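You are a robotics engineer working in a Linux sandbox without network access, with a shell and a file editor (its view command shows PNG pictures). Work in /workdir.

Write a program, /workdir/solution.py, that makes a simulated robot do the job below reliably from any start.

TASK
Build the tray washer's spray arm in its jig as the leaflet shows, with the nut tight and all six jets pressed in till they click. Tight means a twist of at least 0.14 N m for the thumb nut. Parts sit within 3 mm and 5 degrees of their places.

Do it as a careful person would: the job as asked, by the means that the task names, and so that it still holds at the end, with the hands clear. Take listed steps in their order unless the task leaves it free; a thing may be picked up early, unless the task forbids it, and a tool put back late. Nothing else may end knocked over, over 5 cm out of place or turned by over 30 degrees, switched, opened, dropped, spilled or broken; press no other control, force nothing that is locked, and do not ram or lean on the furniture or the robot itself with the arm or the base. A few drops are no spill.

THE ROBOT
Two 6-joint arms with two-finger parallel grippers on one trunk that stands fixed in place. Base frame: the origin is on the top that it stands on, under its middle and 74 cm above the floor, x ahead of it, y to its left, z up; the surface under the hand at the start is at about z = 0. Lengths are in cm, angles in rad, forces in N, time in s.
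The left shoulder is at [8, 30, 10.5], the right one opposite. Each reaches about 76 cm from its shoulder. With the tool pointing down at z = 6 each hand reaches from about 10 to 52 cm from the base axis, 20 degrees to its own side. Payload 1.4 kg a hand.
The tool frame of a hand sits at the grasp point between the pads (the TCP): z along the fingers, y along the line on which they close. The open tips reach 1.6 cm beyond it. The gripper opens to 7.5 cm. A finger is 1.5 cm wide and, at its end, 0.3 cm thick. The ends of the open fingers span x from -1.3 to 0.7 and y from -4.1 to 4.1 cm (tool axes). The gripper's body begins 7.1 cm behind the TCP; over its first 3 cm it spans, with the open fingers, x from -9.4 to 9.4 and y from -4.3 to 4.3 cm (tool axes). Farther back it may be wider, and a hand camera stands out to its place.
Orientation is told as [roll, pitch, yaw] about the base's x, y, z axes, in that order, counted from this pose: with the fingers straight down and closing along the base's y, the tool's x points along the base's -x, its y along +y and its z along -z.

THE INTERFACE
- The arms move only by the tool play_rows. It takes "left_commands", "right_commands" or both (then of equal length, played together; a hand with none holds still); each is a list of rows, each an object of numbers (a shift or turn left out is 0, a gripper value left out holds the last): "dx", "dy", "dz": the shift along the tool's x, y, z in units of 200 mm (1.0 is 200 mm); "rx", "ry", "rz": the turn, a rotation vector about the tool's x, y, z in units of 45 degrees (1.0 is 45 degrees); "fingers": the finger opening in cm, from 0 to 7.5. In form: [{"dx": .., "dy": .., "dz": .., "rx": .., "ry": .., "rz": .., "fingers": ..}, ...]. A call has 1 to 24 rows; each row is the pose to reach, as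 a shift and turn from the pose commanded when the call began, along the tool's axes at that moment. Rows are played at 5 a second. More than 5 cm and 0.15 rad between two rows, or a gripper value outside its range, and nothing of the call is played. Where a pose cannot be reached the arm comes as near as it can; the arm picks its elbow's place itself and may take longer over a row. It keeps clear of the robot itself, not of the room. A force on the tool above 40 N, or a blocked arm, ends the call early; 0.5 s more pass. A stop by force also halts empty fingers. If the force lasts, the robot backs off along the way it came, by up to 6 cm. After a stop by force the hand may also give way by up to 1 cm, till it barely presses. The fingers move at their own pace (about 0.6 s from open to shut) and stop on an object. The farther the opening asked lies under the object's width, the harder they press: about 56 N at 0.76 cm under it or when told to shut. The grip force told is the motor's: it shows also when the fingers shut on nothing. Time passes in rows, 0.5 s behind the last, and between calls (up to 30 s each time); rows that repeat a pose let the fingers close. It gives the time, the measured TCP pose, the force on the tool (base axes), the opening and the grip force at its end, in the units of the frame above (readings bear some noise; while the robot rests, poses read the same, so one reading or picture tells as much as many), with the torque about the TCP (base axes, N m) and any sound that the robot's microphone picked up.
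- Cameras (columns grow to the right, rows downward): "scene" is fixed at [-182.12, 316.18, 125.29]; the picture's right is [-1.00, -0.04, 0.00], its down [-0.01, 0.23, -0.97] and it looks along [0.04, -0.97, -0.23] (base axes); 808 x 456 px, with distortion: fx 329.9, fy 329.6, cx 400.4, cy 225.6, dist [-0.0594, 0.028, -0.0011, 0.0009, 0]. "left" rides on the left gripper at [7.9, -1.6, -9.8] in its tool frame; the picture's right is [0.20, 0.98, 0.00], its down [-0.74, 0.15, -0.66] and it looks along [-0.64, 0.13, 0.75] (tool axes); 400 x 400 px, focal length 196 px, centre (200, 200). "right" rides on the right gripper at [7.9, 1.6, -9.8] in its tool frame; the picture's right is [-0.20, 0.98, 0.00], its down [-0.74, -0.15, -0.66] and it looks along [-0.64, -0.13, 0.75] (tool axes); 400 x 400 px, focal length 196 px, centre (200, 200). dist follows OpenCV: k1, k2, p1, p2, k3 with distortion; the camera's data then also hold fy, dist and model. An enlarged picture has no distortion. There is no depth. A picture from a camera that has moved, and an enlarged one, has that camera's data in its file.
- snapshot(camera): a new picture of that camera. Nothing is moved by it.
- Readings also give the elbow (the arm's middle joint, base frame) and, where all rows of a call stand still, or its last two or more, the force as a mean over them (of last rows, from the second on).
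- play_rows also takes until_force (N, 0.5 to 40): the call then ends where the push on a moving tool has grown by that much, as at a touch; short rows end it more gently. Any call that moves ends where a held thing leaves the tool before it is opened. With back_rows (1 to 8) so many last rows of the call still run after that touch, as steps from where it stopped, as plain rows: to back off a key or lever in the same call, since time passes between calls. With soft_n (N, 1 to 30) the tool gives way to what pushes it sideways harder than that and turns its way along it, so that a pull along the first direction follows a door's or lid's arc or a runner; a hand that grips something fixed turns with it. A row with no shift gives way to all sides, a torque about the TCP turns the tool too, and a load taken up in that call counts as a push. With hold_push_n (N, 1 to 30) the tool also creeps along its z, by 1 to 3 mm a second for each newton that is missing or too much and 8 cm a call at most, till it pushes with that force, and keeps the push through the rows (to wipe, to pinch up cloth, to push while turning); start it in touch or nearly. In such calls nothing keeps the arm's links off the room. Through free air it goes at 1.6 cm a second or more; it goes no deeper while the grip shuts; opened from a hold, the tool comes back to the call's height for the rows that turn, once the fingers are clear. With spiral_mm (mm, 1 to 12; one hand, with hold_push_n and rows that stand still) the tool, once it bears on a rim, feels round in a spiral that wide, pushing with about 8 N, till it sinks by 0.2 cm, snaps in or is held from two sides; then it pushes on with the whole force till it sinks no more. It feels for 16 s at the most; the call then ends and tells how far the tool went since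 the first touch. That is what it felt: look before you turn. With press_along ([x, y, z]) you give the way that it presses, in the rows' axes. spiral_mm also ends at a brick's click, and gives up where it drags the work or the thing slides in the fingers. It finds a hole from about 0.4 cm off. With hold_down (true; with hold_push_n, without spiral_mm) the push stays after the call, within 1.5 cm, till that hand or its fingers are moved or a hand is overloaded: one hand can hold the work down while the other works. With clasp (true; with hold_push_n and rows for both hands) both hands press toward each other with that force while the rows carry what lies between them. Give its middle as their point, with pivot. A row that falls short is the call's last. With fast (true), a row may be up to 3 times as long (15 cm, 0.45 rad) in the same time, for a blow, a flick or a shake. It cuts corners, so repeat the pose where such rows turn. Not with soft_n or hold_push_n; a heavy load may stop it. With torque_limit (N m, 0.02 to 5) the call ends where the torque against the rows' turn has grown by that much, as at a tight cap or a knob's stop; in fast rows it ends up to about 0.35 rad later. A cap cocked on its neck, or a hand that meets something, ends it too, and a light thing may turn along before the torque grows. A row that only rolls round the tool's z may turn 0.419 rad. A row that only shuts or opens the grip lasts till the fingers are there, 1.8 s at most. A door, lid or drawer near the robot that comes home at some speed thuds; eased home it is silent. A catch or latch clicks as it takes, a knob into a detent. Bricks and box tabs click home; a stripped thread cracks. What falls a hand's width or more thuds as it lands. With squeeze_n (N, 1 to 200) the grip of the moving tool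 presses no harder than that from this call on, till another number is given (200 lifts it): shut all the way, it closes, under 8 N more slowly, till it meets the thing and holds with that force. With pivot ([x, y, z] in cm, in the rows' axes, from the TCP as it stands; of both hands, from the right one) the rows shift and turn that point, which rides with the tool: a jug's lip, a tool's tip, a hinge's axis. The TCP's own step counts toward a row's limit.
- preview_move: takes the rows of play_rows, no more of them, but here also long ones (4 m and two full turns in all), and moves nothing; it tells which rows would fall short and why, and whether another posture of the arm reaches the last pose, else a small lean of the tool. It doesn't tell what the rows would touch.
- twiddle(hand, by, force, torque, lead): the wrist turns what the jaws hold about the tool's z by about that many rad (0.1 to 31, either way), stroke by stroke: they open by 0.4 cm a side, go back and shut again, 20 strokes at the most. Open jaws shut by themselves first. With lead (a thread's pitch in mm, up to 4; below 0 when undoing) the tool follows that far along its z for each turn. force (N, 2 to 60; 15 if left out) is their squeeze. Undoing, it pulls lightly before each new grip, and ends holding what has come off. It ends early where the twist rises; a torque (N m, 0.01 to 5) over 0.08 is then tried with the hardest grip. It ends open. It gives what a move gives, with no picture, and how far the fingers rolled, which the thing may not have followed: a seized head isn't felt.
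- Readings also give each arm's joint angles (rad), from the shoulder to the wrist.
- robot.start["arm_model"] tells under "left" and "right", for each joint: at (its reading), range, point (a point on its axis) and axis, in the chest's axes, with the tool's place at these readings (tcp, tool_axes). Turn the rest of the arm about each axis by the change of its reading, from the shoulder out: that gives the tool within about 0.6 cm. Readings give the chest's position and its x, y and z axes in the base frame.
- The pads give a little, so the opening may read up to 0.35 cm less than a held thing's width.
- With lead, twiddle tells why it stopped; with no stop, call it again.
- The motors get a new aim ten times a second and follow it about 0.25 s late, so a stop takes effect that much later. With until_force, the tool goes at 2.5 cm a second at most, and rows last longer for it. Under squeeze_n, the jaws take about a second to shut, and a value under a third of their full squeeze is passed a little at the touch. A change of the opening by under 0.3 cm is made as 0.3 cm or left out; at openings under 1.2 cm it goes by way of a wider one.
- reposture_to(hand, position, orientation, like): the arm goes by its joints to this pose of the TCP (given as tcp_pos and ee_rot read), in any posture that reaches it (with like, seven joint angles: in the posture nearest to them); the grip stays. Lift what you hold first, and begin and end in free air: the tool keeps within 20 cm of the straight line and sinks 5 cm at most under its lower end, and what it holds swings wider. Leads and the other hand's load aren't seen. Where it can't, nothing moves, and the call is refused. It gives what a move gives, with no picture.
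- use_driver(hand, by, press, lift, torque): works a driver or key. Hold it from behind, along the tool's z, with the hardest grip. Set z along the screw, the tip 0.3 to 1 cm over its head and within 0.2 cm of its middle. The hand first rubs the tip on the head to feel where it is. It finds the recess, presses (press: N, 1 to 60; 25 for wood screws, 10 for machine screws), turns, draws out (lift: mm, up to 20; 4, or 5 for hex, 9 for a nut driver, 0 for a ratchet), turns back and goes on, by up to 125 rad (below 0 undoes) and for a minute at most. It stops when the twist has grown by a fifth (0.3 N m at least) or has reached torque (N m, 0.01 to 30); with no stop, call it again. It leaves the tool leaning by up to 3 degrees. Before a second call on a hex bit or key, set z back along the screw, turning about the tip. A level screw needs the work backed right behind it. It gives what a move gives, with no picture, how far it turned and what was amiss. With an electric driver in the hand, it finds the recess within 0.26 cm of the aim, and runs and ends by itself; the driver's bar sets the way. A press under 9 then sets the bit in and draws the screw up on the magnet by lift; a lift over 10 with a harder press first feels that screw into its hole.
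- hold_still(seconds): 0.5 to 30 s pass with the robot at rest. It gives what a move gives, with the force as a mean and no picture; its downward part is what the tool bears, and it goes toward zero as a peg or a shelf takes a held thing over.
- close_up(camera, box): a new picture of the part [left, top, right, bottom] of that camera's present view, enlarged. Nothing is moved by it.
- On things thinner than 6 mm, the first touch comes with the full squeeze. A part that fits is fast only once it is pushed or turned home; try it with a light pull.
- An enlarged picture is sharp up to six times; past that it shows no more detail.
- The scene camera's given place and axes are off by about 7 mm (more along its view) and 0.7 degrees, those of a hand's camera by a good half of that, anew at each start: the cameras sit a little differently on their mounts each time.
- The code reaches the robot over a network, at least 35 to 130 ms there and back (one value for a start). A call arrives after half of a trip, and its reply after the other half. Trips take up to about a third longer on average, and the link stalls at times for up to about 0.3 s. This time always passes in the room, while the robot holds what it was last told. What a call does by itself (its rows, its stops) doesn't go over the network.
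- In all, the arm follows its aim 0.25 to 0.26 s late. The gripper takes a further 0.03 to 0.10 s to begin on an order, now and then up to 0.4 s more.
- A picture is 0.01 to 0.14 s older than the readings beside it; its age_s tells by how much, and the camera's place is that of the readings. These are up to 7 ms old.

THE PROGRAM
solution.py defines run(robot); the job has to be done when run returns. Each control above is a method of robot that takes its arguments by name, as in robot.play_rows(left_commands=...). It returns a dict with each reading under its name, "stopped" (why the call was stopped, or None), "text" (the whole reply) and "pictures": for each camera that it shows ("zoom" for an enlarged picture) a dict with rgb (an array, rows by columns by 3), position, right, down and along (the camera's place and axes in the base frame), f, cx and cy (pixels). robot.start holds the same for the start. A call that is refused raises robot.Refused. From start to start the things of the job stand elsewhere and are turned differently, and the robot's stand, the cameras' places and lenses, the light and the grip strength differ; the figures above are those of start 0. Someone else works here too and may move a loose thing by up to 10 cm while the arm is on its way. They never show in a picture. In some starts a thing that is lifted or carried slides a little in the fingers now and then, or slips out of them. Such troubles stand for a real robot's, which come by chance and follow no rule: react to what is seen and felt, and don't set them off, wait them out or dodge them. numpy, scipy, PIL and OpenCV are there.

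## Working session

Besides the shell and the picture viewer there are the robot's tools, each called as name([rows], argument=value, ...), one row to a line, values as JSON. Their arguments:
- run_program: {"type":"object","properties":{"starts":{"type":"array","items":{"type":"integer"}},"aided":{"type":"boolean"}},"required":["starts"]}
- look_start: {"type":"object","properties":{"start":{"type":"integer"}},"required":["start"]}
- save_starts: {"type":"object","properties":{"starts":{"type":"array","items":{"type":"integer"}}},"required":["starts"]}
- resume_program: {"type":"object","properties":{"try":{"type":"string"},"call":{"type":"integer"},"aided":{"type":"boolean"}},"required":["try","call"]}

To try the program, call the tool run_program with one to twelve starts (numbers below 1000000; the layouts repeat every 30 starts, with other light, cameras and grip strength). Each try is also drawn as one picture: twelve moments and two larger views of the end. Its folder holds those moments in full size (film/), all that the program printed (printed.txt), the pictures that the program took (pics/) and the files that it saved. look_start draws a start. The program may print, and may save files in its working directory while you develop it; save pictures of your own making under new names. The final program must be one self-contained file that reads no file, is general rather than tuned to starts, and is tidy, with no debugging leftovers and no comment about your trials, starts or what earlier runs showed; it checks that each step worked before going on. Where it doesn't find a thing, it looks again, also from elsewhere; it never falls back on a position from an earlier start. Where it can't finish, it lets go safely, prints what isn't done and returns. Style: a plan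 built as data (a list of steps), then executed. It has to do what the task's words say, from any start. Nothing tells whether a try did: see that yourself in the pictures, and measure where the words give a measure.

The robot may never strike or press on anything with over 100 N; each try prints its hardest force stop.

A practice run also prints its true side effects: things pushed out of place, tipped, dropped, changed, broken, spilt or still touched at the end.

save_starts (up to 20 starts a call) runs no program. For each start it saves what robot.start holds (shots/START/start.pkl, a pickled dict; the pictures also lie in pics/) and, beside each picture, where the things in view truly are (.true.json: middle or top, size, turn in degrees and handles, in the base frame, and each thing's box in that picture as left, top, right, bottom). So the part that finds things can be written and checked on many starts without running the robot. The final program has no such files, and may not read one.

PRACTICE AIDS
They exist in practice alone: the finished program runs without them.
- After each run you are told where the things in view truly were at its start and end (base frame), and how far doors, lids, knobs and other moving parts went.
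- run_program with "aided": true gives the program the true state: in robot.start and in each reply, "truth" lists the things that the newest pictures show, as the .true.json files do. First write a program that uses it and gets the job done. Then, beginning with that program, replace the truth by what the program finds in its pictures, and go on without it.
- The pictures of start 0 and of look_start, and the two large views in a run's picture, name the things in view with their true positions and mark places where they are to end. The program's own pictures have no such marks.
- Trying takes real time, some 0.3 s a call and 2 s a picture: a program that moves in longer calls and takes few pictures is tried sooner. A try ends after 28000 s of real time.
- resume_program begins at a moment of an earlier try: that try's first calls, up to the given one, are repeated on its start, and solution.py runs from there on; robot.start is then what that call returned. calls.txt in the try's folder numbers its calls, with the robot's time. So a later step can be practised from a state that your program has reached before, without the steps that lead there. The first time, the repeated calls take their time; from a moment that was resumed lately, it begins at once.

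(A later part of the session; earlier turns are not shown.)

```bash
cd /workdir && cat src/c_estimation.py src/d_pictures.py
```

```text
# ------------------------------------------------------------------------------------------------
# Kinematics and estimation
# ------------------------------------------------------------------------------------------------

def rotations(axis, angles):
    K = np.cross(np.eye(3), axis)
    angles = np.asarray(angles)[..., None, None]
    return np.eye(3) + np.sin(angles) * K + (1 - np.cos(angles)) * (K @ K)


def angle_about(axis, a, b):
    """The turn about an axis that takes a toward b."""
    return np.arctan2(np.cross(a, b) @ axis, np.sum(a * b, -1) - (a @ axis) * (b @ axis))


class Chain:
    """The kinematics of an arm, for one posture or many at once."""

    USED = [0, 1, 3, 4, 5, 6]

    def __init__(self, model, chest):
        self.at, self.range, point, axis = (np.array(model[key], float)[self.USED]
                                            for key in ("at", "range", "point", "axis"))
        self.point, self.axis = carry(chest, point), unit(axis) @ chest[:3, :3].T
        self.tool = chest @ pose(model["tcp"], squared(np.array(model["tool_axes"]).T))
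        self.wrist = self.point[5] + self.axis[5] * (self.axis[5] @ (self.point[4] - self.point[5]))
        self.wrist_in_tool = inv(self.tool) @ np.r_[self.wrist, 1]

    def hinge(self, joint, angles):
        T = np.zeros(np.shape(angles) + (4, 4))
        T[..., :3, :3] = rotations(self.axis[joint], angles)
        T[..., :3, 3] = self.point[joint] - T[..., :3, :3] @ self.point[joint]
        T[..., 3, 3] = 1
        return T

    def links(self, q):
        hinges = [self.hinge(j, q[..., j] - self.at[j]) for j in range(6)]
        return list(itertools.accumulate(hinges, np.matmul))

    def forward(self, q):
        return self.links(q)[-1] @ self.tool

    def inverse(self, T):
        """The joint angles with the elbow up; nan where the arm is too short."""
        point, axis, across = self.point, self.axis, self.axis[1]
        x0, z0 = self.tool[:3, 0], self.tool[:3, 2]
        wrist = (T @ self.wrist_in_tool)[..., :3]
        base = angle_about(axis[0], self.wrist - point[0], wrist - point[0])
        T = self.hinge(0, -base) @ T
        x, z, wrist = T[..., :3, 0], T[..., :3, 2], (T @ self.wrist_in_tool)[..., :3]
        sign = np.sign(across @ np.cross(axis[4], z0))
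        side = np.arcsin(np.clip(sign * z @ across, -1, 1)) - np.arcsin(sign * z0 @ across)
        pitch = angle_about(across, rotations(axis[4], side) @ z0, z)
        reach = wrist + rotations(across, pitch) @ (point[3] - self.wrist) - point[1]
        upper, lower = point[2] - point[1], point[3] - point[2]
        cosine = (np.sum(reach ** 2, -1) - upper @ upper - lower @ lower) / (
            2 * norm(upper) * norm(lower))
        elbow = np.arccos(np.where(abs(cosine) < 1, cosine, np.nan))
        elbow = elbow - angle_about(across, upper, lower)
        shoulder = angle_about(across, upper + rotations(across, elbow) @ lower, reach)
        back = rotations(axis[4], -side) @ rotations(across, -pitch)
        roll = angle_about(axis[5], x0, (back @ x[..., None])[..., 0])
        return self.at + np.stack([base, shoulder, elbow, pitch - shoulder - elbow, side, roll], -1)

    def room(self, q):
        """How far the joints are from their nearest limit."""
        room = np.minimum(q - self.range[:, 0], self.range[:, 1] - q)
        room[..., 2] -= 0.35
        return np.nan_to_num(room.min(-1), nan=-1.0)


class Estimate:
    """A pose, or six joint errors, with a block in the belief's covariance."""

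    def __init__(self, belief, value, spread):
        self.belief, self.value = belief, value
        self.index = len(belief.covariance) + np.arange(6)
        belief.covariance = np.pad(belief.covariance, (0, 6))
        belief.estimates.append(self)
        self.loosen(spread)

    def correct(self, step):
        self.value = self.value + step if self.value.ndim == 1 else self.value @ nudge(step)

    def loosen(self, spread, axes=np.eye(3)):
        """Adds doubt: standard deviations along and about these axes."""
        root = np.kron(np.eye(2), axes) * spread
        self.belief.covariance[np.ix_(self.index, self.index)] += root @ root.T

    def fade(self, kept):
        """Keeps only a part of each error."""
        self.belief.covariance[self.index] *= np.reshape(kept, (-1, 1))
        self.belief.covariance[:, self.index] *= kept


class Belief:
    """An iterated Kalman filter over all estimates."""

    def __init__(self):
        self.estimates, self.covariance = [], np.zeros((0, 0))

    @staticmethod
    def slopes(function, estimates):
        value, columns = function(), []
        for estimate in estimates:
            kept = estimate.value
            for step in 1e-4 * np.eye(6):
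                estimate.correct(step)
                columns.append((function() - value) / 1e-4)
                estimate.value = kept
        return value, np.array(columns).T, np.concatenate([e.index for e in estimates])

    def doubt(self, relation, estimates):
        """The covariance of a pose that depends on some estimates."""
        back = inv(relation())
        _, J, index = self.slopes(lambda: six(back @ relation()), estimates)
        return J @ self.covariance[np.ix_(index, index)] @ J.T

    def absorb(self, residuals, estimates, widths=(np.inf, np.inf)):
        """Takes in residuals that should be 0 with variance 1; one round for each outlier width."""
        P, total = self.covariance, np.zeros(len(self.covariance))
        for width in widths:
            r, J, index = self.slopes(residuals, estimates)
            weighed = J.T / (1 + (r / width) ** 2) ** 2
            information = weighed @ J
            gain = P[:, index] @ inv(np.eye(len(index)) + information @ P[np.ix_(index, index)])
            step = gain @ weighed @ (J @ total[index] - r) - total
            total += step
            for estimate in self.estimates:
                estimate.correct(step[estimate.index])
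        P = P - gain @ information @ P[index]
        self.covariance = (P + P.T) / 2


class Thing(Estimate):
    """A thing in the room; its estimate is in the base frame, or in that of the holding hand."""

    def __init__(self, belief, kind, place, spread):
        super().__init__(belief, place, np.zeros(6))
        self.kind, self.shape = kind, SHAPES[kind]
        self.hand, self.seat, self.inspected = None, None, False
        self.put(place, spread)

    def put(self, place, spread, hand=None):
        """Starts the estimate anew; spread is along and about the axes of the frame it is in."""
        self.value, self.hand = place, hand
        self.fade(np.zeros(6))
        self.loosen(spread, place[:3, :3].T)

    @property
    def pose(self):
        return self.hand.pose @ self.value if self.hand else self.value

    @property
    def middle(self):
        return carry(self.pose, self.shape.middle)

    @property
    def corners(self):
        return carry(self.pose, self.shape.corners)


def camera_pose(data):
    return pose(data["position"], squared(np.array([data[k] for k in ("right", "down", "along")]).T))


class Arm:
    """The readings of one arm, and the estimates of their errors."""

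    PLAY = 0.0023                   # how far the base joint may trail its motor
    DRIFT = np.array([0.002, 0.003, 0.003, 0.003, 0.003, 0.003])    # errors that vary with posture

    def __init__(self, belief, start, name):
        self.name, self.side, self.play = name, 1 if name == "left" else -1, 0.0
        chest = pose(start["chest position"], np.array(start["chest axes"]).T)
        self.chain = Chain(start["arm_model"][name], chest)
        self.joints = self.drift_joints = self.chain.at
        self.note(start)
        self.told_mount = inv(self.read) @ camera_pose(start["pictures"][name])
        self.mount = Estimate(belief, self.told_mount, (0.3, 0.3, 0.7, 0.006, 0.006, 0.006))
        self.offset = Estimate(belief, np.zeros(6), (0.012, 0.018, 0.018, 0.055, 0.055, 0.055))
        self.foot = pose(self.chain.point[0])
        self.stand = Estimate(belief, self.foot, (3, 3, 1.5, 0.01, 0.02, 1e-4))
        self.drift = Estimate(belief, np.zeros(6), self.DRIFT)
        self.estimates = [self.stand, self.offset, self.drift, self.mount]
        self.body = gripper_points(self.told_mount)
        self.cast = np.zeros(3, np.float32)
        self.anchor(belief)

    def anchor(self, belief):
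        """Uses that the fingertips lie within some millimetres of where they are read."""
        belief.absorb(lambda: (self.pose - self.read)[:3, 3] / 0.5, self.estimates)

    def note(self, reply):
        """Takes over the readings of a reply."""
        roll, pitch, yaw = reply[self.name + "_ee_rot"]
        self.read = (pose(reply[self.name + "_tcp_pos"]) @ turn(Z * yaw) @ turn(Y * pitch)
                     @ turn(X * roll) @ turn(Y * PI))
        coarse = np.array(reply[self.name + "_joint angles"])[Chain.USED]
        fine = self.chain.inverse(self.read)
        joints = fine if abs(fine - coarse).max() < 0.03 else coarse
        self.play = np.clip(self.play - joints[0] + self.joints[0], -self.PLAY, self.PLAY)
        self.joints = joints
        self.gap, self.grip = reply[self.name + "_finger_gap"], reply[self.name + "_finger_force"]
        self.force = np.array(reply[self.name + "_force"])

    def wander(self, joints):
        """Forgets of the drift as much as the way to this posture calls for."""
        way = abs(joints - self.drift_joints)
        kept = np.exp(-way / 0.15 - way.max() / 0.6)
        self.drift.value, self.drift_joints = self.drift.value * kept, joints
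        self.drift.fade(kept)
        self.drift.loosen(self.DRIFT * np.sqrt(1 - kept ** 2))

    def pose_at(self, joints, play=0.0):
        """Where the tool truly is at these joint readings."""
        joints = joints + self.offset.value + self.drift.value + play * np.eye(6)[0]
        return self.stand.value @ inv(self.foot) @ self.chain.forward(joints)

    def joints_for(self, poses):
        """The joint readings at which the tool truly has these poses."""
        joints = self.chain.inverse(self.foot @ inv(self.stand.value) @ poses)
        return joints - self.offset.value - self.drift.value

    @property
    def pose(self):
        return self.pose_at(self.joints, self.play)


# ------------------------------------------------------------------------------------------------
# Pictures, and fitting shapes to their edges
# ------------------------------------------------------------------------------------------------

def belongs(tones, colour):
    """How far tones (log brightness, log red to green, log blue to green) are of a colour."""
    red, blue = tones[..., 1], tones[..., 2]
    if colour == "red":
        return ramp(red, 0.3, 0.6) * ramp(blue + 0.5 * red, -0.1, 0.2)
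    if colour == "blue":
        return ramp(blue, 0.18, 0.36)
    if colour == "yellow":
        return ramp(-blue - 0.5 * abs(red), 0.15, 0.4)
    return ramp(red, -0.24, -0.12)


def sample(image, pixels):
    pixels = pixels.astype(np.float32)
    flat = pixels.reshape(len(pixels), -1, 2)
    found = cv2.remap(image, flat, None, cv2.INTER_LINEAR, borderMode=cv2.BORDER_REPLICATE)
    return found.reshape(pixels.shape[:-1] + image.shape[2:])


class Picture:
    """A picture of a hand's camera, with the arm's state at that moment."""

    def __init__(self, arm, data):
        self.arm, self.gap, self.play = arm, arm.gap, arm.play
        self.joints = arm.chain.inverse(camera_pose(data) @ inv(arm.told_mount))
        self.rgb, self.f = np.ascontiguousarray(data["rgb"]), data["f"]
        self.centre, self.size = np.array([data["cx"], data["cy"]]) - 0.5, len(self.rgb)
        self.levels = {}

    @property
    def camera(self):
        return self.arm.pose_at(self.joints, self.play) @ self.arm.mount.value

    def tones(self, level):
        if level not in self.levels:
            logs = np.log(cv2.GaussianBlur(self.rgb.astype(np.float32), (0, 0), 0.65 * level) + 8)
            red, green, blue = cv2.split(logs)
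            tones = cv2.merge([(red + green + blue) / 3, red - green, blue - green])
            self.levels[level] = tones - self.arm.cast
        return self.levels[level]

    def table_tones(self):
        tones = self.tones(2)[:self.size // 2].reshape(-1, 3)
        table = (tones[:, 1] < -0.15) & (abs(tones[:, 2]) < 0.2)
        return np.median(tones[table] if table.any() else tones, axis=0)

    def shows(self, colour):
        """For each pixel, how far it is of a colour."""
        share = belongs(self.tones(1), colour)
        if colour in ("white", "black"):
            brighter = self.tones(1)[..., 0] - self.table_tones()[0]
            share = share * ramp(brighter if colour == "white" else -brighter, 0.2, 0.45)
            for other in ("red", "blue", "yellow"):
                share = share * (1 - belongs(self.tones(1), other))
        return share

    def project(self, points):
        """Pixels of points in the camera's frame."""
        return points[..., :2] / np.maximum(points[..., 2:], 0.5) * self.f + self.centre

    def rays(self, pixels):
        return np.c_[(pixels - self.centre) / self.f, np.ones(len(pixels))]

    def ground(self, pixel, height):
        """The point at this height that a pixel shows."""
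        camera = self.camera
        ray = camera[:3, :3] @ self.rays(pixel[None])[0]
        return camera[:3, 3] + ray * (height - camera[2, 3]) / min(ray[2], -0.05)

    def inside(self, pixels, margin=0):
        return (pixels.min(-1) >= margin) & (pixels.max(-1) <= self.size - 1 - margin)

    def gripper(self):
        """The gripper's shapes with their poses in the camera's frame."""
        T = inv(self.arm.mount.value)
        return [(gripper_shape(self.gap), T), (PALM, T)]

    def cover(self, shapes, grow=0):
        """The pixels that these (shape, pose in the camera's frame) cover."""
        mask = np.zeros((self.size, self.size), np.uint8)
        for shape, T in shapes:
            for solid in shape.solids:
                corners = carry(T, solid)
                if corners[:, 2].max() > 1:
                    hull = cv2.convexHull(np.round(self.project(corners)).astype(np.int32))
                    cv2.fillConvexPoly(mask, hull, 1)
        return cv2.dilate(mask, np.ones((2 * grow + 1,) * 2)) > 0

    def best_overlap(self, signs, shape, T, reach):
        """The greatest sum of signs under a shape's outline, and the shift that gives it."""
        cover, reach = self.cover([(shape, T)]).astype(np.uint8), int(reach) + 1
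        x, y, width, height = cv2.boundingRect(cover)
        if width == 0:
            return 0.0, np.zeros(2)
        window = np.pad(signs, reach)[y:y + height + 2 * reach, x:x + width + 2 * reach]
        sums = cv2.matchTemplate(window, cover[y:y + height, x:x + width].astype(np.float32),
                                 cv2.TM_CCORR)
        _, best, _, step = cv2.minMaxLoc(sums)
        return best, np.array(step, float) - reach

    def room(self):
        """The pixels that show the room and not the gripper."""
        mask = ~self.cover(self.gripper(), 5)
        mask[max(0, int(self.centre[1] + 0.53 * self.f)):] = False
        return mask


class Edges:
    """The edges of a shape that should show in a picture, at one pose in the camera's frame."""

    def __init__(self, picture, shape, colour, T, blockers):
        self.picture, self.colour = picture, colour
        index, outline = shape.seen_from(inv(T)[:3, 3])
        points = carry(T, shape.points[index])
        keep = picture.inside(picture.project(points), 3) & (points[:, 2] > 2)
        for other, place in blockers:
            back = inv(place)
            keep[keep] = ~other.hides(carry(back, points[keep]), back[:3, 3], 0.06)
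        self.index, self.outline, self.points = index[keep], outline[keep], points[keep]
        self.place(shape, T)

    def place(self, shape, T):
        picture, index, R = self.picture, self.index, T[:3, :3]
        points = self.points = carry(T, shape.points[index])
        self.pixels, self.scale = picture.project(points), picture.f / points[:, 2]
        slope = np.concatenate([np.tile(np.eye(2), (len(index), 1, 1)),
                                -points[:, :2, None] / points[:, 2:, None]], axis=2)
        slope = self.scale[:, None, None] * slope @ R
        along = (slope @ shape.tangents[index, :, None])[..., 0]
        normals = unit(along[:, ::-1] * [-1, 1])
        out = np.sum(normals * (slope @ shape.outward[index, :, None])[..., 0], axis=1)
        self.normals = normals * np.where(out < 0, -1, 1)[:, None]
        self.lengths = shape.lengths[index] * norm(along, axis=1)
        self.motion = np.concatenate([slope, np.cross(shape.points[index, None], slope)], axis=2)
        self.slopes = (self.normals[:, None] @ self.motion)[:, 0]
        self.weights = np.minimum(self.lengths / 8, 1) * np.where(self.outline, 1, 0.6)

    def fitness(self, inner, outer, outline):
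        """How well the tones on both sides of an edge suit the shape's colour."""
        fitness = belongs(inner, self.colour)
        if self.colour in ("red", "blue", "yellow"):
            fitness = fitness * (1 - 0.85 * belongs(outer, self.colour))
        return np.where(outline, 0.15 + 0.85 * fitness, 0.7)

    def sweep(self, doubt):
        """Tries the poses that the doubt allows; gives the best step, its score and its level."""
        root = np.linalg.cholesky(doubt + 1e-10 * np.eye(6))
        moves = self.slopes @ root
        spread, ways = np.linalg.eigh(moves.T * self.weights @ moves / self.weights.sum())
        spread, ways = np.sqrt(abs(spread[::-1])), ways[:, ::-1]
        for level in (1, 2, 4, 8):
            counts = np.round(2.5 * spread[:3] / level)
            if np.prod(2 * counts + 1) < 2500 and spread[3] < 2 * level:
                break
        counts = np.minimum(counts, (20, 15, 3))
        grid = np.array(list(itertools.product(*[np.arange(-n, n + 1) for n in counts])))
        grid = grid * np.maximum(level / spread[:3], 2.5 / (counts + 1))
        steps = grid @ (root @ ways[:, :3]).T
        some = slice(None, None, 1 + len(self.index) // 130)
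        pixels = self.pixels[some, None] + steps @ self.motion[some].transpose(0, 2, 1)
        across = 1.3 * level * self.normals[some, None]
        inner, outer = (sample(self.picture.tones(level), pixels + s * across) for s in (-1, 1))
        strength = np.tanh(norm(inner - outer, axis=-1) / 0.3)
        strength *= self.fitness(inner, outer, self.outline[some, None])
        weights = self.weights[some] / self.weights[some].sum()
        scores = weights @ strength - 0.008 * np.sum(grid ** 2, axis=1)
        return steps[scores.argmax()], scores.max(), level

    def search(self, level, reach=4):
        """For each point, the way along its normal to the likeliest edge, and a weight."""
        steps = np.arange(-reach - 2, reach + 3)
        line = self.pixels[:, None] + level * steps[:, None] * self.normals[:, None]
        aside = 1.5 * level * self.normals[:, None, ::-1] * [-1, 1]
        tones = sum(sample(self.picture.tones(level), line + s * aside) for s in (-1, 0, 1)) / 3
        change = norm(tones[:, 2:] - tones[:, :-2], axis=-1)
        before, here, after = change[:, :-2], change[:, 1:-1], change[:, 2:]
        strength = np.tanh(here / 0.2) * (here >= before) * (here > after) * (here > 0.035)
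        strength *= self.fitness(tones[:, :-4], tones[:, 4:], self.outline[:, None])
        best = (strength * np.exp(-1.2 * (steps[2:-2] / reach) ** 2)).argmax(1)
        before, here, after, strength = (a[np.arange(len(best)), best]
                                         for a in (before, here, after, strength))
        between_pixels = 0.5 * (before - after) / np.minimum(before - 2 * here + after, -1e-6)
        return level * (best - reach + np.clip(between_pixels, -0.5, 0.5)), strength


class Fit:
    """A shape fitted to a picture, starting from a pose in the camera's frame and its covariance.

    quality is the share of the expected edges that was found, evidence their length in pixels."""

    def __init__(self, picture, shape, colour, prior, doubt, blockers):
        self.pose, self.quality, self.evidence, self.expected = prior, 0.0, 0.0, 0.0
        edges = Edges(picture, shape, colour, prior, blockers)
        self.expected = edges.lengths.sum()
        if self.expected < 30:
            return
        step, _, first = edges.sweep(doubt)
        self.pose = prior @ nudge(step)
        stiffness = inv(doubt + 1e-10 * np.eye(6))
        for level in [k for k in (8, 4, 2) if k <= max(first, 2)] + [1, 1]:
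            edges = Edges(picture, shape, colour, self.pose, blockers)
            if edges.lengths.sum() < 30:
                return
            for reach in (4, 3):
                ways, strength = edges.search(level, reach)
                J, step, astray = edges.slopes, np.zeros(6), six(inv(prior) @ self.pose)
                for width in (4, 2, 1.2):
                    misses = ways - J @ step
                    weights = strength * edges.weights / (0.5 * level) ** 2
                    weights = weights / (1 + (misses / (width * level)) ** 2) ** 2
                    self.information = J.T * weights @ J
                    step = np.linalg.solve(self.information + stiffness,
                                           J.T @ (weights * ways) - stiffness @ astray)
                self.pose = self.pose @ nudge(step)
                edges.place(shape, self.pose)
        misses = ways - J @ step
        self.pull = J.T @ (weights * misses)
        found = ramp(strength, 0.1, 0.4) / (1 + (misses / (0.8 + 0.02 * edges.scale)) ** 4)
        self.quality = found @ edges.weights / edges.weights.sum()
        self.evidence = found @ edges.lengths
        self.strain = (astray + step) @ stiffness @ (astray + step)
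        self.size = norm(edges.points.std(0))
        self.sight = inv(self.pose) @ np.r_[edges.points.mean(0), 1], inv(self.pose)[:3, 3]

    def residuals(self):
        """A function of the true pose that is zero if the fit is right, with the model's errors
        allowed for."""
        middle, eye = self.sight[0][:3], self.sight[1]
        ray = (middle - eye) * 0.012 / (1.5 + self.size)
        floor = np.diag([0.015 ** 2] * 3 + [(0.001 + 0.01 / self.size) ** 2] * 3)
        floor[:3, :3] += np.outer(ray, ray)
        lever = np.eye(6)
        lever[:3, 3:] = np.cross(np.eye(3), middle)
        soften = inv(np.eye(6) + self.information @ lever @ floor @ lever.T)
        values, vectors = np.linalg.eigh(soften @ self.information)
        values = np.sqrt(np.maximum(values, 1e-6))
        aim, back = vectors.T @ soften @ self.pull / values, inv(self.pose)
        return lambda T: values * (vectors.T @ six(back @ T)) - aim
```

```bash
cd /workdir && cat src/e_finding.py
```

```text
# ------------------------------------------------------------------------------------------------
# Finding things in the pictures of a survey
# ------------------------------------------------------------------------------------------------

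def calibrate_joints(belief, arms, pictures):
    """Estimates the joints' offsets from points of the room that show in two pictures."""
    sift, features = cv2.SIFT_create(contrastThreshold=0.02), []
    for picture in pictures:
        grey = cv2.cvtColor(picture.rgb, cv2.COLOR_RGB2GRAY)
        points, marks = sift.detectAndCompute(grey, picture.room().astype(np.uint8))
        features.append((picture.rays(np.array([p.pt for p in points]).reshape(-1, 2)), marks))
    matches = []
    for (i, (a, marks_a)), (j, (b, marks_b)) in itertools.combinations(enumerate(features), 2):
        if min(len(a), len(b)) > 5 and norm((pictures[i].camera - pictures[j].camera)[:3, 3]) > 3:
            pairs = cv2.BFMatcher().knnMatch(marks_a, marks_b, 2)
            good = [m for m, second in pairs if m.distance < 0.72 * second.distance]
            if len(good) > 5:
                matches += [np.r_[i, j, a[m.queryIdx], b[m.trainIdx]] for m in good]
    matches = np.array(matches)

    def misses():
        cameras = np.array([picture.camera for picture in pictures])
        first, second = cameras[matches[:, 0].astype(int)], cameras[matches[:, 1].astype(int)]
        a = (first[:, :3, :3] @ matches[:, 2:5, None])[..., 0]
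        b = (second[:, :3, :3] @ matches[:, 5:8, None])[..., 0]
        base = unit(first[:, :3, 3] - second[:, :3, 3])
        lines = np.c_[(np.cross(base, a)[:, None] @ second[:, :3, :2])[:, 0],
                      (np.cross(base, b)[:, None] @ first[:, :3, :2])[:, 0]]
        return pictures[0].f * np.sum(np.cross(base, a) * b, axis=1) / norm(lines, axis=1)

    estimates = [estimate for arm in arms for estimate in (arm.stand, arm.offset, arm.mount)]
    belief.absorb(lambda: misses() / 8, estimates, widths=(4, 2, 1, 0.5, 0.25, 0.2, 0.2))
    for arm in arms:
        arm.offset.loosen(0.008)


CELL = 0.4
GRID = np.stack(np.meshgrid(np.arange(-12, 88, CELL), np.arange(-80, 80, CELL), 1.0, indexing="ij"),
                axis=-1)[:, :, 0].astype(np.float32)


class TopView:
    """Pictures laid over a grid on the table, each weighed by how well it shows a cell."""

    def __init__(self, pictures):
        self.pictures, self.pixels, self.weights = pictures, [], []
        for picture in pictures:
            points = carry(inv(picture.camera).astype(np.float32), GRID)
            pixels = picture.project(points).astype(np.float32)
            seen = picture.inside(pixels) & (points[..., 2] > 3)
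            seen &= sample(picture.room().astype(np.uint8), pixels) > 0
            self.pixels.append(pixels)
            self.weights.append(seen * (30 / norm(points, axis=-1)) ** 4)

    def mean(self, images, doubt=0.01):
        """The mean of one image for each picture; nan in an image leaves that pixel out."""
        total, weight = 0, doubt
        for image, pixels, weights in zip(images, self.pixels, self.weights):
            values = sample(image, pixels)
            total = total + weights * np.nan_to_num(values)
            weight = weight + weights * np.isfinite(values)
        return total / weight

    def within(self, corners, margin):
        """The cells that lie within the outline of some points."""
        cells = (corners[:, :2] - GRID[0, 0, :2]) / CELL
        mask = np.zeros(GRID.shape[:2], np.uint8)
        cv2.fillConvexPoly(mask, cv2.convexHull(np.round(cells[:, ::-1]).astype(np.int32, order="C")), 1)
        return cv2.distanceTransform(1 - mask, cv2.DIST_L2, 3) * CELL <= margin

    def matches(self, image, boxes, yaws, count):
        """The best (x, y, yaw) for a pattern of boxes (x0, x1, y0, y1, weight)."""
        xs, ys = np.meshgrid(*[np.arange(-62, 63) * CELL] * 2, indexing="ij")
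        found = []
        for yaw in yaws:
            u, v = xs * np.cos(yaw) + ys * np.sin(yaw), ys * np.cos(yaw) - xs * np.sin(yaw)
            masks = [((u >= x0) & (u <= x1) & (v >= y0) & (v <= y1), weight)
                     for x0, x1, y0, y1, weight in boxes]
            pattern = sum(weight * mask / mask.sum() for mask, weight in masks)
            scores = cv2.filter2D(image, -1, pattern.astype(np.float32))
            for _ in range(2):
                cell = np.unravel_index(scores.argmax(), scores.shape)
                found.append((scores[cell], *GRID[cell][:2], yaw))
                cv2.circle(scores, (int(cell[1]), int(cell[0])), 20, -1, -1)
        best = []
        for _, x, y, yaw in sorted(found, reverse=True):
            if all(np.hypot(x - a, y - b) > 4 or abs(np.sin(yaw - c)) > 0.3 for a, b, c in best):
                best.append((x, y, yaw))
        return best[:count]


def framed(length, width):
    """The pattern of a rectangle with free table round it."""
    a, b = length / 2, width / 2
    return [(-a, a, -b, b, 1), (-a, a, b + 0.6, b + 2, -0.35), (-a, a, -b - 2, -b - 0.6, -0.35),
            (a + 0.6, a + 2, -b, b, -0.15), (-a - 2, -a - 0.6, -b, b, -0.15)]


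PATTERNS = {"jig": framed(30, 8), "tube": framed(36, 2.6), "holder": framed(15.2, 10),
            "leaflet": [(-9, -4, -21, 21, 1), (-12, -10, -21, 21, -0.5),
                        (-11, -7, 22, 24, -0.25), (-11, -7, -24, -22, -0.25)]}


BERTH = {"leaflet": 1.0, "pole": 0.3}       # extra room to keep from things
ROUGHLY = (0.7, 0.7, 0.4, 0.06, 0.06, 0.3)


class Scene:
    """All that is known of the arms and the things."""

    def __init__(self, start):
        self.belief = Belief()
        self.arms = [Arm(self.belief, start, name) for name in ("left", "right")]
        self.things = [Thing(self.belief, "pole", np.eye(4), 1e-3)]
        self.things += [Thing(self.belief, "foot", shift(*arm.foot[:2, 3]), 1e-3)
                        for arm in self.arms]
        self.table = None
        for arm in self.arms:
            tones = Picture(arm, start["pictures"][arm.name]).table_tones()
            arm.cast[1:] = np.clip(tones[1:] - (-0.29, 0.03), -0.08, 0.08)
            arm.view = Picture(arm, start["pictures"][arm.name])
            self.measure_fingers(arm.view)

    def every(self, *kinds):
        return [thing for thing in self.things if thing.kind in kinds]

    def one(self, kind):
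        return next(iter(self.every(kind)), None)

    def floor(self, spot):
        """The height of the top that a thing at this spot lies on."""
        tops = [(self.one("jig"), 0.6, PLATE), (self.one("holder"), 1.2, 2.4)]
        return max([top for thing, height, top in tops if thing and thing.shape.distance(
            carry(inv(thing.pose), [[spot[0], spot[1], height]]))[0] < 0], default=0.0)

    def blockers(self, picture, shape, T, but=()):
        """The shapes, with their poses in the camera's frame, that may hide one at this pose."""
        back, middle, found = inv(picture.camera), carry(T, shape.middle), picture.gripper()
        for other in self.things:
            place = back @ other.pose
            centre = carry(place, other.shape.middle)
            nearest = middle * np.clip(centre @ middle / (middle @ middle), 0, 1)
            if other not in but and norm(centre - nearest) < other.shape.radius + shape.radius:
                found.append((other.shape, place))
        return found

    def relation(self, picture, thing):
        """The pose of a thing in the camera's frame as a function, and what it depends on."""
        arm = picture.arm
        if thing.hand is arm:
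            return lambda: inv(arm.mount.value) @ thing.value, [arm.mount, thing]
        return lambda: inv(picture.camera) @ thing.pose, arm.estimates + [thing]

    def fit(self, picture, thing):
        picture.arm.wander(picture.joints)
        relation, estimates = self.relation(picture, thing)
        T = relation()
        return Fit(picture, thing.shape, COLOURS.get(thing.kind), T,
                   self.belief.doubt(relation, estimates),
                   self.blockers(picture, thing.shape, T, [thing]))

    def accept(self, picture, thing, fit):
        relation, estimates = self.relation(picture, thing)
        residuals = fit.residuals()
        self.belief.absorb(lambda: residuals(relation()), estimates)

    def measure(self, picture, thing, least=0.5):
        """Improves the estimates by a picture of a thing; tells whether it was there."""
        fit = self.fit(picture, thing)
        if fit.quality > least:
            self.accept(picture, thing, fit)
        return fit.quality > least

    def measure_fingers(self, picture):
        mount = picture.arm.mount
        fit = Fit(picture, gripper_shape(picture.gap), None, inv(mount.value),
                  self.belief.doubt(lambda: inv(mount.value), [mount]), [])
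        if fit.quality > 0.5:
            residuals = fit.residuals()
            self.belief.absorb(lambda: residuals(inv(mount.value)), [mount])
        return fit.quality > 0.5

    def best_views(self, pictures, shape, place):
        """The pictures that show a good part of a thing, the best first."""
        ranked = []
        for picture in pictures:
            T = inv(picture.camera) @ place
            points = carry(T, shape.points[::1 + len(shape.points) // 80])
            seen = picture.inside(picture.project(points)) & (points[:, 2] > 3)
            for other, where in self.blockers(picture, shape, T):
                if other is not shape:
                    seen &= ~other.hides(carry(inv(where), points), inv(where)[:3, 3], 0)
            if seen.mean() > 0.3:
                ranked.append((seen.mean() ** 2 * picture.f / norm(points.mean(0)), picture))
        return [picture for _, picture in sorted(ranked, key=lambda entry: -entry[0])]

    def find_large(self, pictures):
        """Finds those of the large things that are not known yet."""
        top = TopView(pictures)
        taken = top.mean([2 * p.shows("grey") - 1 for p in pictures]).astype(np.float32) / 2
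        if self.table is None:
            bare = (cv2.blur(taken, (9, 9)) < -0.35).astype(np.uint8)
            _, labels, sizes, _ = cv2.connectedComponentsWithStats(bare)
            large = (sizes[labels, cv2.CC_STAT_AREA] > 2500) & (bare > 0)
            self.table = top.within(GRID[large], 2.5)
        for kind, pattern in PATTERNS.items():
            if self.one(kind):
                continue
            for thing in self.things:
                taken[top.within(thing.corners, 0.5)] = -0.1
            yaws = np.arange(0, 2 * PI if kind == "leaflet" else PI, PI / 45)
            thing, tried = Thing(self.belief, kind, np.eye(4), 1.0), []
            spread = (1.2, 1.2, 0.3 if kind == "leaflet" else 0.01, 0.002, 0.002, 0.04)
            for x, y, yaw in top.matches(taken, pattern, yaws, 3):
                thing.put(resting(kind, x, y, yaw), spread)
                views = self.best_views(pictures, thing.shape, thing.pose)
                fits = [self.fit(picture, thing).quality for picture in views[:4]]
                tried.append((sum(fits) / max(len(fits), 2), thing.pose, views))
            quality, place, views = max(tried, key=lambda entry: entry[0])
            say("#", kind, [round(t[0], 2) for t in tried])
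            if quality > 0.35:
                thing.put(place, spread)
                self.things.append(thing)
                got = [self.measure(picture, thing, 0.4) for picture in views[:12]]
                say("#  ", np.array(got) * 1)

    def unexplained(self, picture, colour, but=()):
        """How far pixels are of a colour; nan where the gripper or a known thing is in view."""
        back = inv(picture.camera)
        known = [(thing.shape, back @ thing.pose) for thing in self.things if thing not in but
                 and (thing.kind != "jig" or colour in ("white", "black"))]
        return np.where(picture.room() & ~picture.cover(known, 2), picture.shows(colour), np.nan)

    def recognise(self, pictures, kinds, spot, reach, but=()):
        """The (quality, kind, pose) of the small thing that shows within reach of a spot."""
        colour, guesses, floor = COLOURS[kinds[0]], [], self.floor(spot)
        views = []
        for picture in pictures:
            share = picture.shows(colour)
            open_share = self.unexplained(picture, colour, but)
            views.append((picture, np.where(np.isnan(open_share), 0.3 * share - 0.3, 2 * share - 1)
                          .astype(np.float32), inv(picture.camera)))
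        for kind in kinds:
            for yaw in YAWS[kind]:
                score, shape, spots = 0.0, SHAPES[kind], []
                place = resting(kind, spot[0], spot[1], yaw, floor)
                middle = carry(place, shape.middle)
                for picture, signs, back in views:
                    scale = picture.f / norm(carry(back, middle))
                    area, step = picture.best_overlap(signs, shape, back @ place, reach * scale)
                    score += area / scale ** 2
                    spots.append(picture.ground(picture.project(carry(back, middle)) + step, middle[2]))
                guesses.append((score, kind, yaw, spots[0] - middle + [spot[0], spot[1], 0]))
        tried, (picture, _, back) = [], views[0]
        for score, kind, yaw, (x, y, _) in sorted(guesses, key=lambda guess: -guess[0]):
            if len(tried) < 4 and all(kind != t[1] or np.cos(yaw - t[3]) < 0.8 for t in tried):
                place = resting(kind, x, y, yaw, self.floor((x, y)))
                root = np.kron(np.eye(2), place[:3, :3].T) * (0.3, 0.3, 0.4, 0.06, 0.06, 0.15)
                fit = Fit(picture, SHAPES[kind], colour, back @ place, root @ root.T,
                          self.blockers(picture, SHAPES[kind], back @ place, but))
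                share = max(score, 0) / max(max(guess[0] for guess in guesses), 1e-6)
                tried.append((fit.quality * share, kind, inv(back) @ fit.pose, yaw, place))
        say("#   ", [(t[1], round(t[0], 2), round(np.degrees(t[3]))) for t in tried])
        return max(tried, key=lambda entry: entry[0])

    def find_small(self, pictures, colours):
        """Adds the small things of these colours that show and are not known yet."""
        top = TopView(pictures)
        allowed = self.table.copy()
        for thing in self.every("pole", "foot", "leaflet"):
            allowed &= ~top.within(thing.corners, 0.5)
        for colour in colours:
            left, kinds = allowed.copy(), [k for k in COLOURS if COLOURS[k] == colour]
            for _ in range(12):
                missing = [k for k in kinds if len(self.every(k)) < COUNTS[k]]
                if not missing:
                    break
                votes = top.mean([self.unexplained(p, colour) for p in pictures]).astype(np.float32)
                if colour in ("white", "black"):
                    votes = cv2.blur(votes, (6, 6)) - 1.5 * cv2.blur(votes, (21, 21))
                else:
                    votes = cv2.blur(votes, (3, 3))
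                cell = np.unravel_index((votes * left).argmax(), votes.shape)
                spot = GRID[cell].astype(float)
                if votes[cell] * left[cell] < 0.15:
                    break
                left &= norm(GRID - spot, axis=-1) > 1.2
                views = self.best_views(pictures, SHAPES["nut"], shift(*spot[:2], self.floor(spot)))
                if views:
                    quality, kind, _, _, place = self.recognise(views[:3], kinds, spot, 2.0)
                    say("#", colour, spot, round(votes[cell], 2), kind, round(quality, 2))
                    if quality > 0.35:
                        self.things.append(Thing(self.belief, kind, place, ROUGHLY))

    def missing(self):
        """The colours of which a part is not known."""
        return list(dict.fromkeys(COLOURS[k] for k in COUNTS if len(self.every(k)) < COUNTS[k]))

    def loose(self):
        return [t for t in self.every("tube", *COUNTS) if t.seat is None and t.hand is None]

    def is_gone(self, picture, thing):
        """Whether the picture shows a thing's place well, but not its colour there."""
        T = inv(picture.camera) @ thing.pose
        middle = carry(T, thing.shape.middle)
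        if middle[2] < 5 or norm(middle) > 35 or not picture.inside(picture.project(middle), 15):
            return False
        whole = picture.cover([(thing.shape, T)])
        nearer = [(shape, place) for shape, place in self.blockers(picture, thing.shape, T, [thing])
                  if shape.hides(carry(inv(place) @ T, thing.shape.points[::10]),
                                 inv(place)[:3, 3], 0).mean() > 0.2]
        free = whole & picture.room() & ~picture.cover(nearer)
        return (free.sum() > 0.6 * whole.sum()
                and picture.shows(COLOURS.get(thing.kind, "grey"))[free].mean() < 0.25)

    def review(self, pictures):
        """Brings what is known up to date with some pictures of the camera's whole view."""
        for picture in pictures:
            for thing in self.every("jig", "tube", "holder"):
                if thing.hand is None and self.best_views([picture], thing.shape, thing.pose):
                    self.measure(picture, thing, 0.55)
            for thing in self.loose():
                if self.is_gone(picture, thing):
                    say("# gone", thing.kind, thing.middle)
                    self.things.remove(thing)
        if not all(map(self.one, PATTERNS)):
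            self.find_large(pictures)
        if self.missing():
            self.find_small(pictures, self.missing())

    def tie(self, thing, place, other, estimates, spread):
        """Puts a thing at a pose relative to another estimate, such as an arm's or a thing's."""
        thing.put(other.pose @ place, (3, 3, 3, 0.5, 0.5, 0.5))
        self.belief.absorb(lambda: six(inv(other.pose @ place) @ thing.pose) / spread,
                           estimates + [thing], widths=(np.inf,))

    def clearance(self, arm, joints, gaps, load=None, but=()):
        """For each posture, the room that the arm leaves to the table, and to the things."""
        links = arm.chain.links(joints + arm.offset.value)
        stand = arm.stand.value @ inv(arm.foot)
        tools = stand @ links[-1] @ arm.chain.tool
        points, opening, spare = arm.body
        points = points + np.broadcast_to(gaps, len(joints))[:, None, None] * opening
        if load is not None:
            extra = carry(load.value, load.shape.points[::1 + len(load.shape.points) // 150])
            points = np.concatenate([points, np.broadcast_to(extra, (len(joints),) + extra.shape)], 1)
            spare = np.r_[spare, np.zeros(len(extra))]
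        points = points @ tools[:, :3, :3].transpose(0, 2, 1) + tools[:, None, :3, 3]
        elbow, bend = arm.chain.point[2:4]
        balls = [(links[3], arm.chain.wrist), (links[2], bend), (links[2], (elbow + bend) / 2)]
        balls = np.stack([(stand @ link @ np.r_[point, 1])[:, :3] for link, point in balls], 1)
        points, spare = np.concatenate([points, balls], 1), np.r_[spare, 5, 5, 5]
        room = np.full(len(joints), 5.0)
        for thing in self.things:
            if thing.hand is None and thing not in but:
                corners, grown = thing.corners, 3 + spare[:, None]
                near = ((points > corners.min(0) - grown) & (points < corners.max(0) + grown)).all(-1)
                which, point = np.nonzero(near)
                if len(which):
                    distance = thing.shape.distance(carry(inv(thing.pose), points[which, point]))
                    np.minimum.at(room, which, distance - spare[point] - BERTH.get(thing.kind, 0))
        return (points[..., 2] - spare).min(1), room
```

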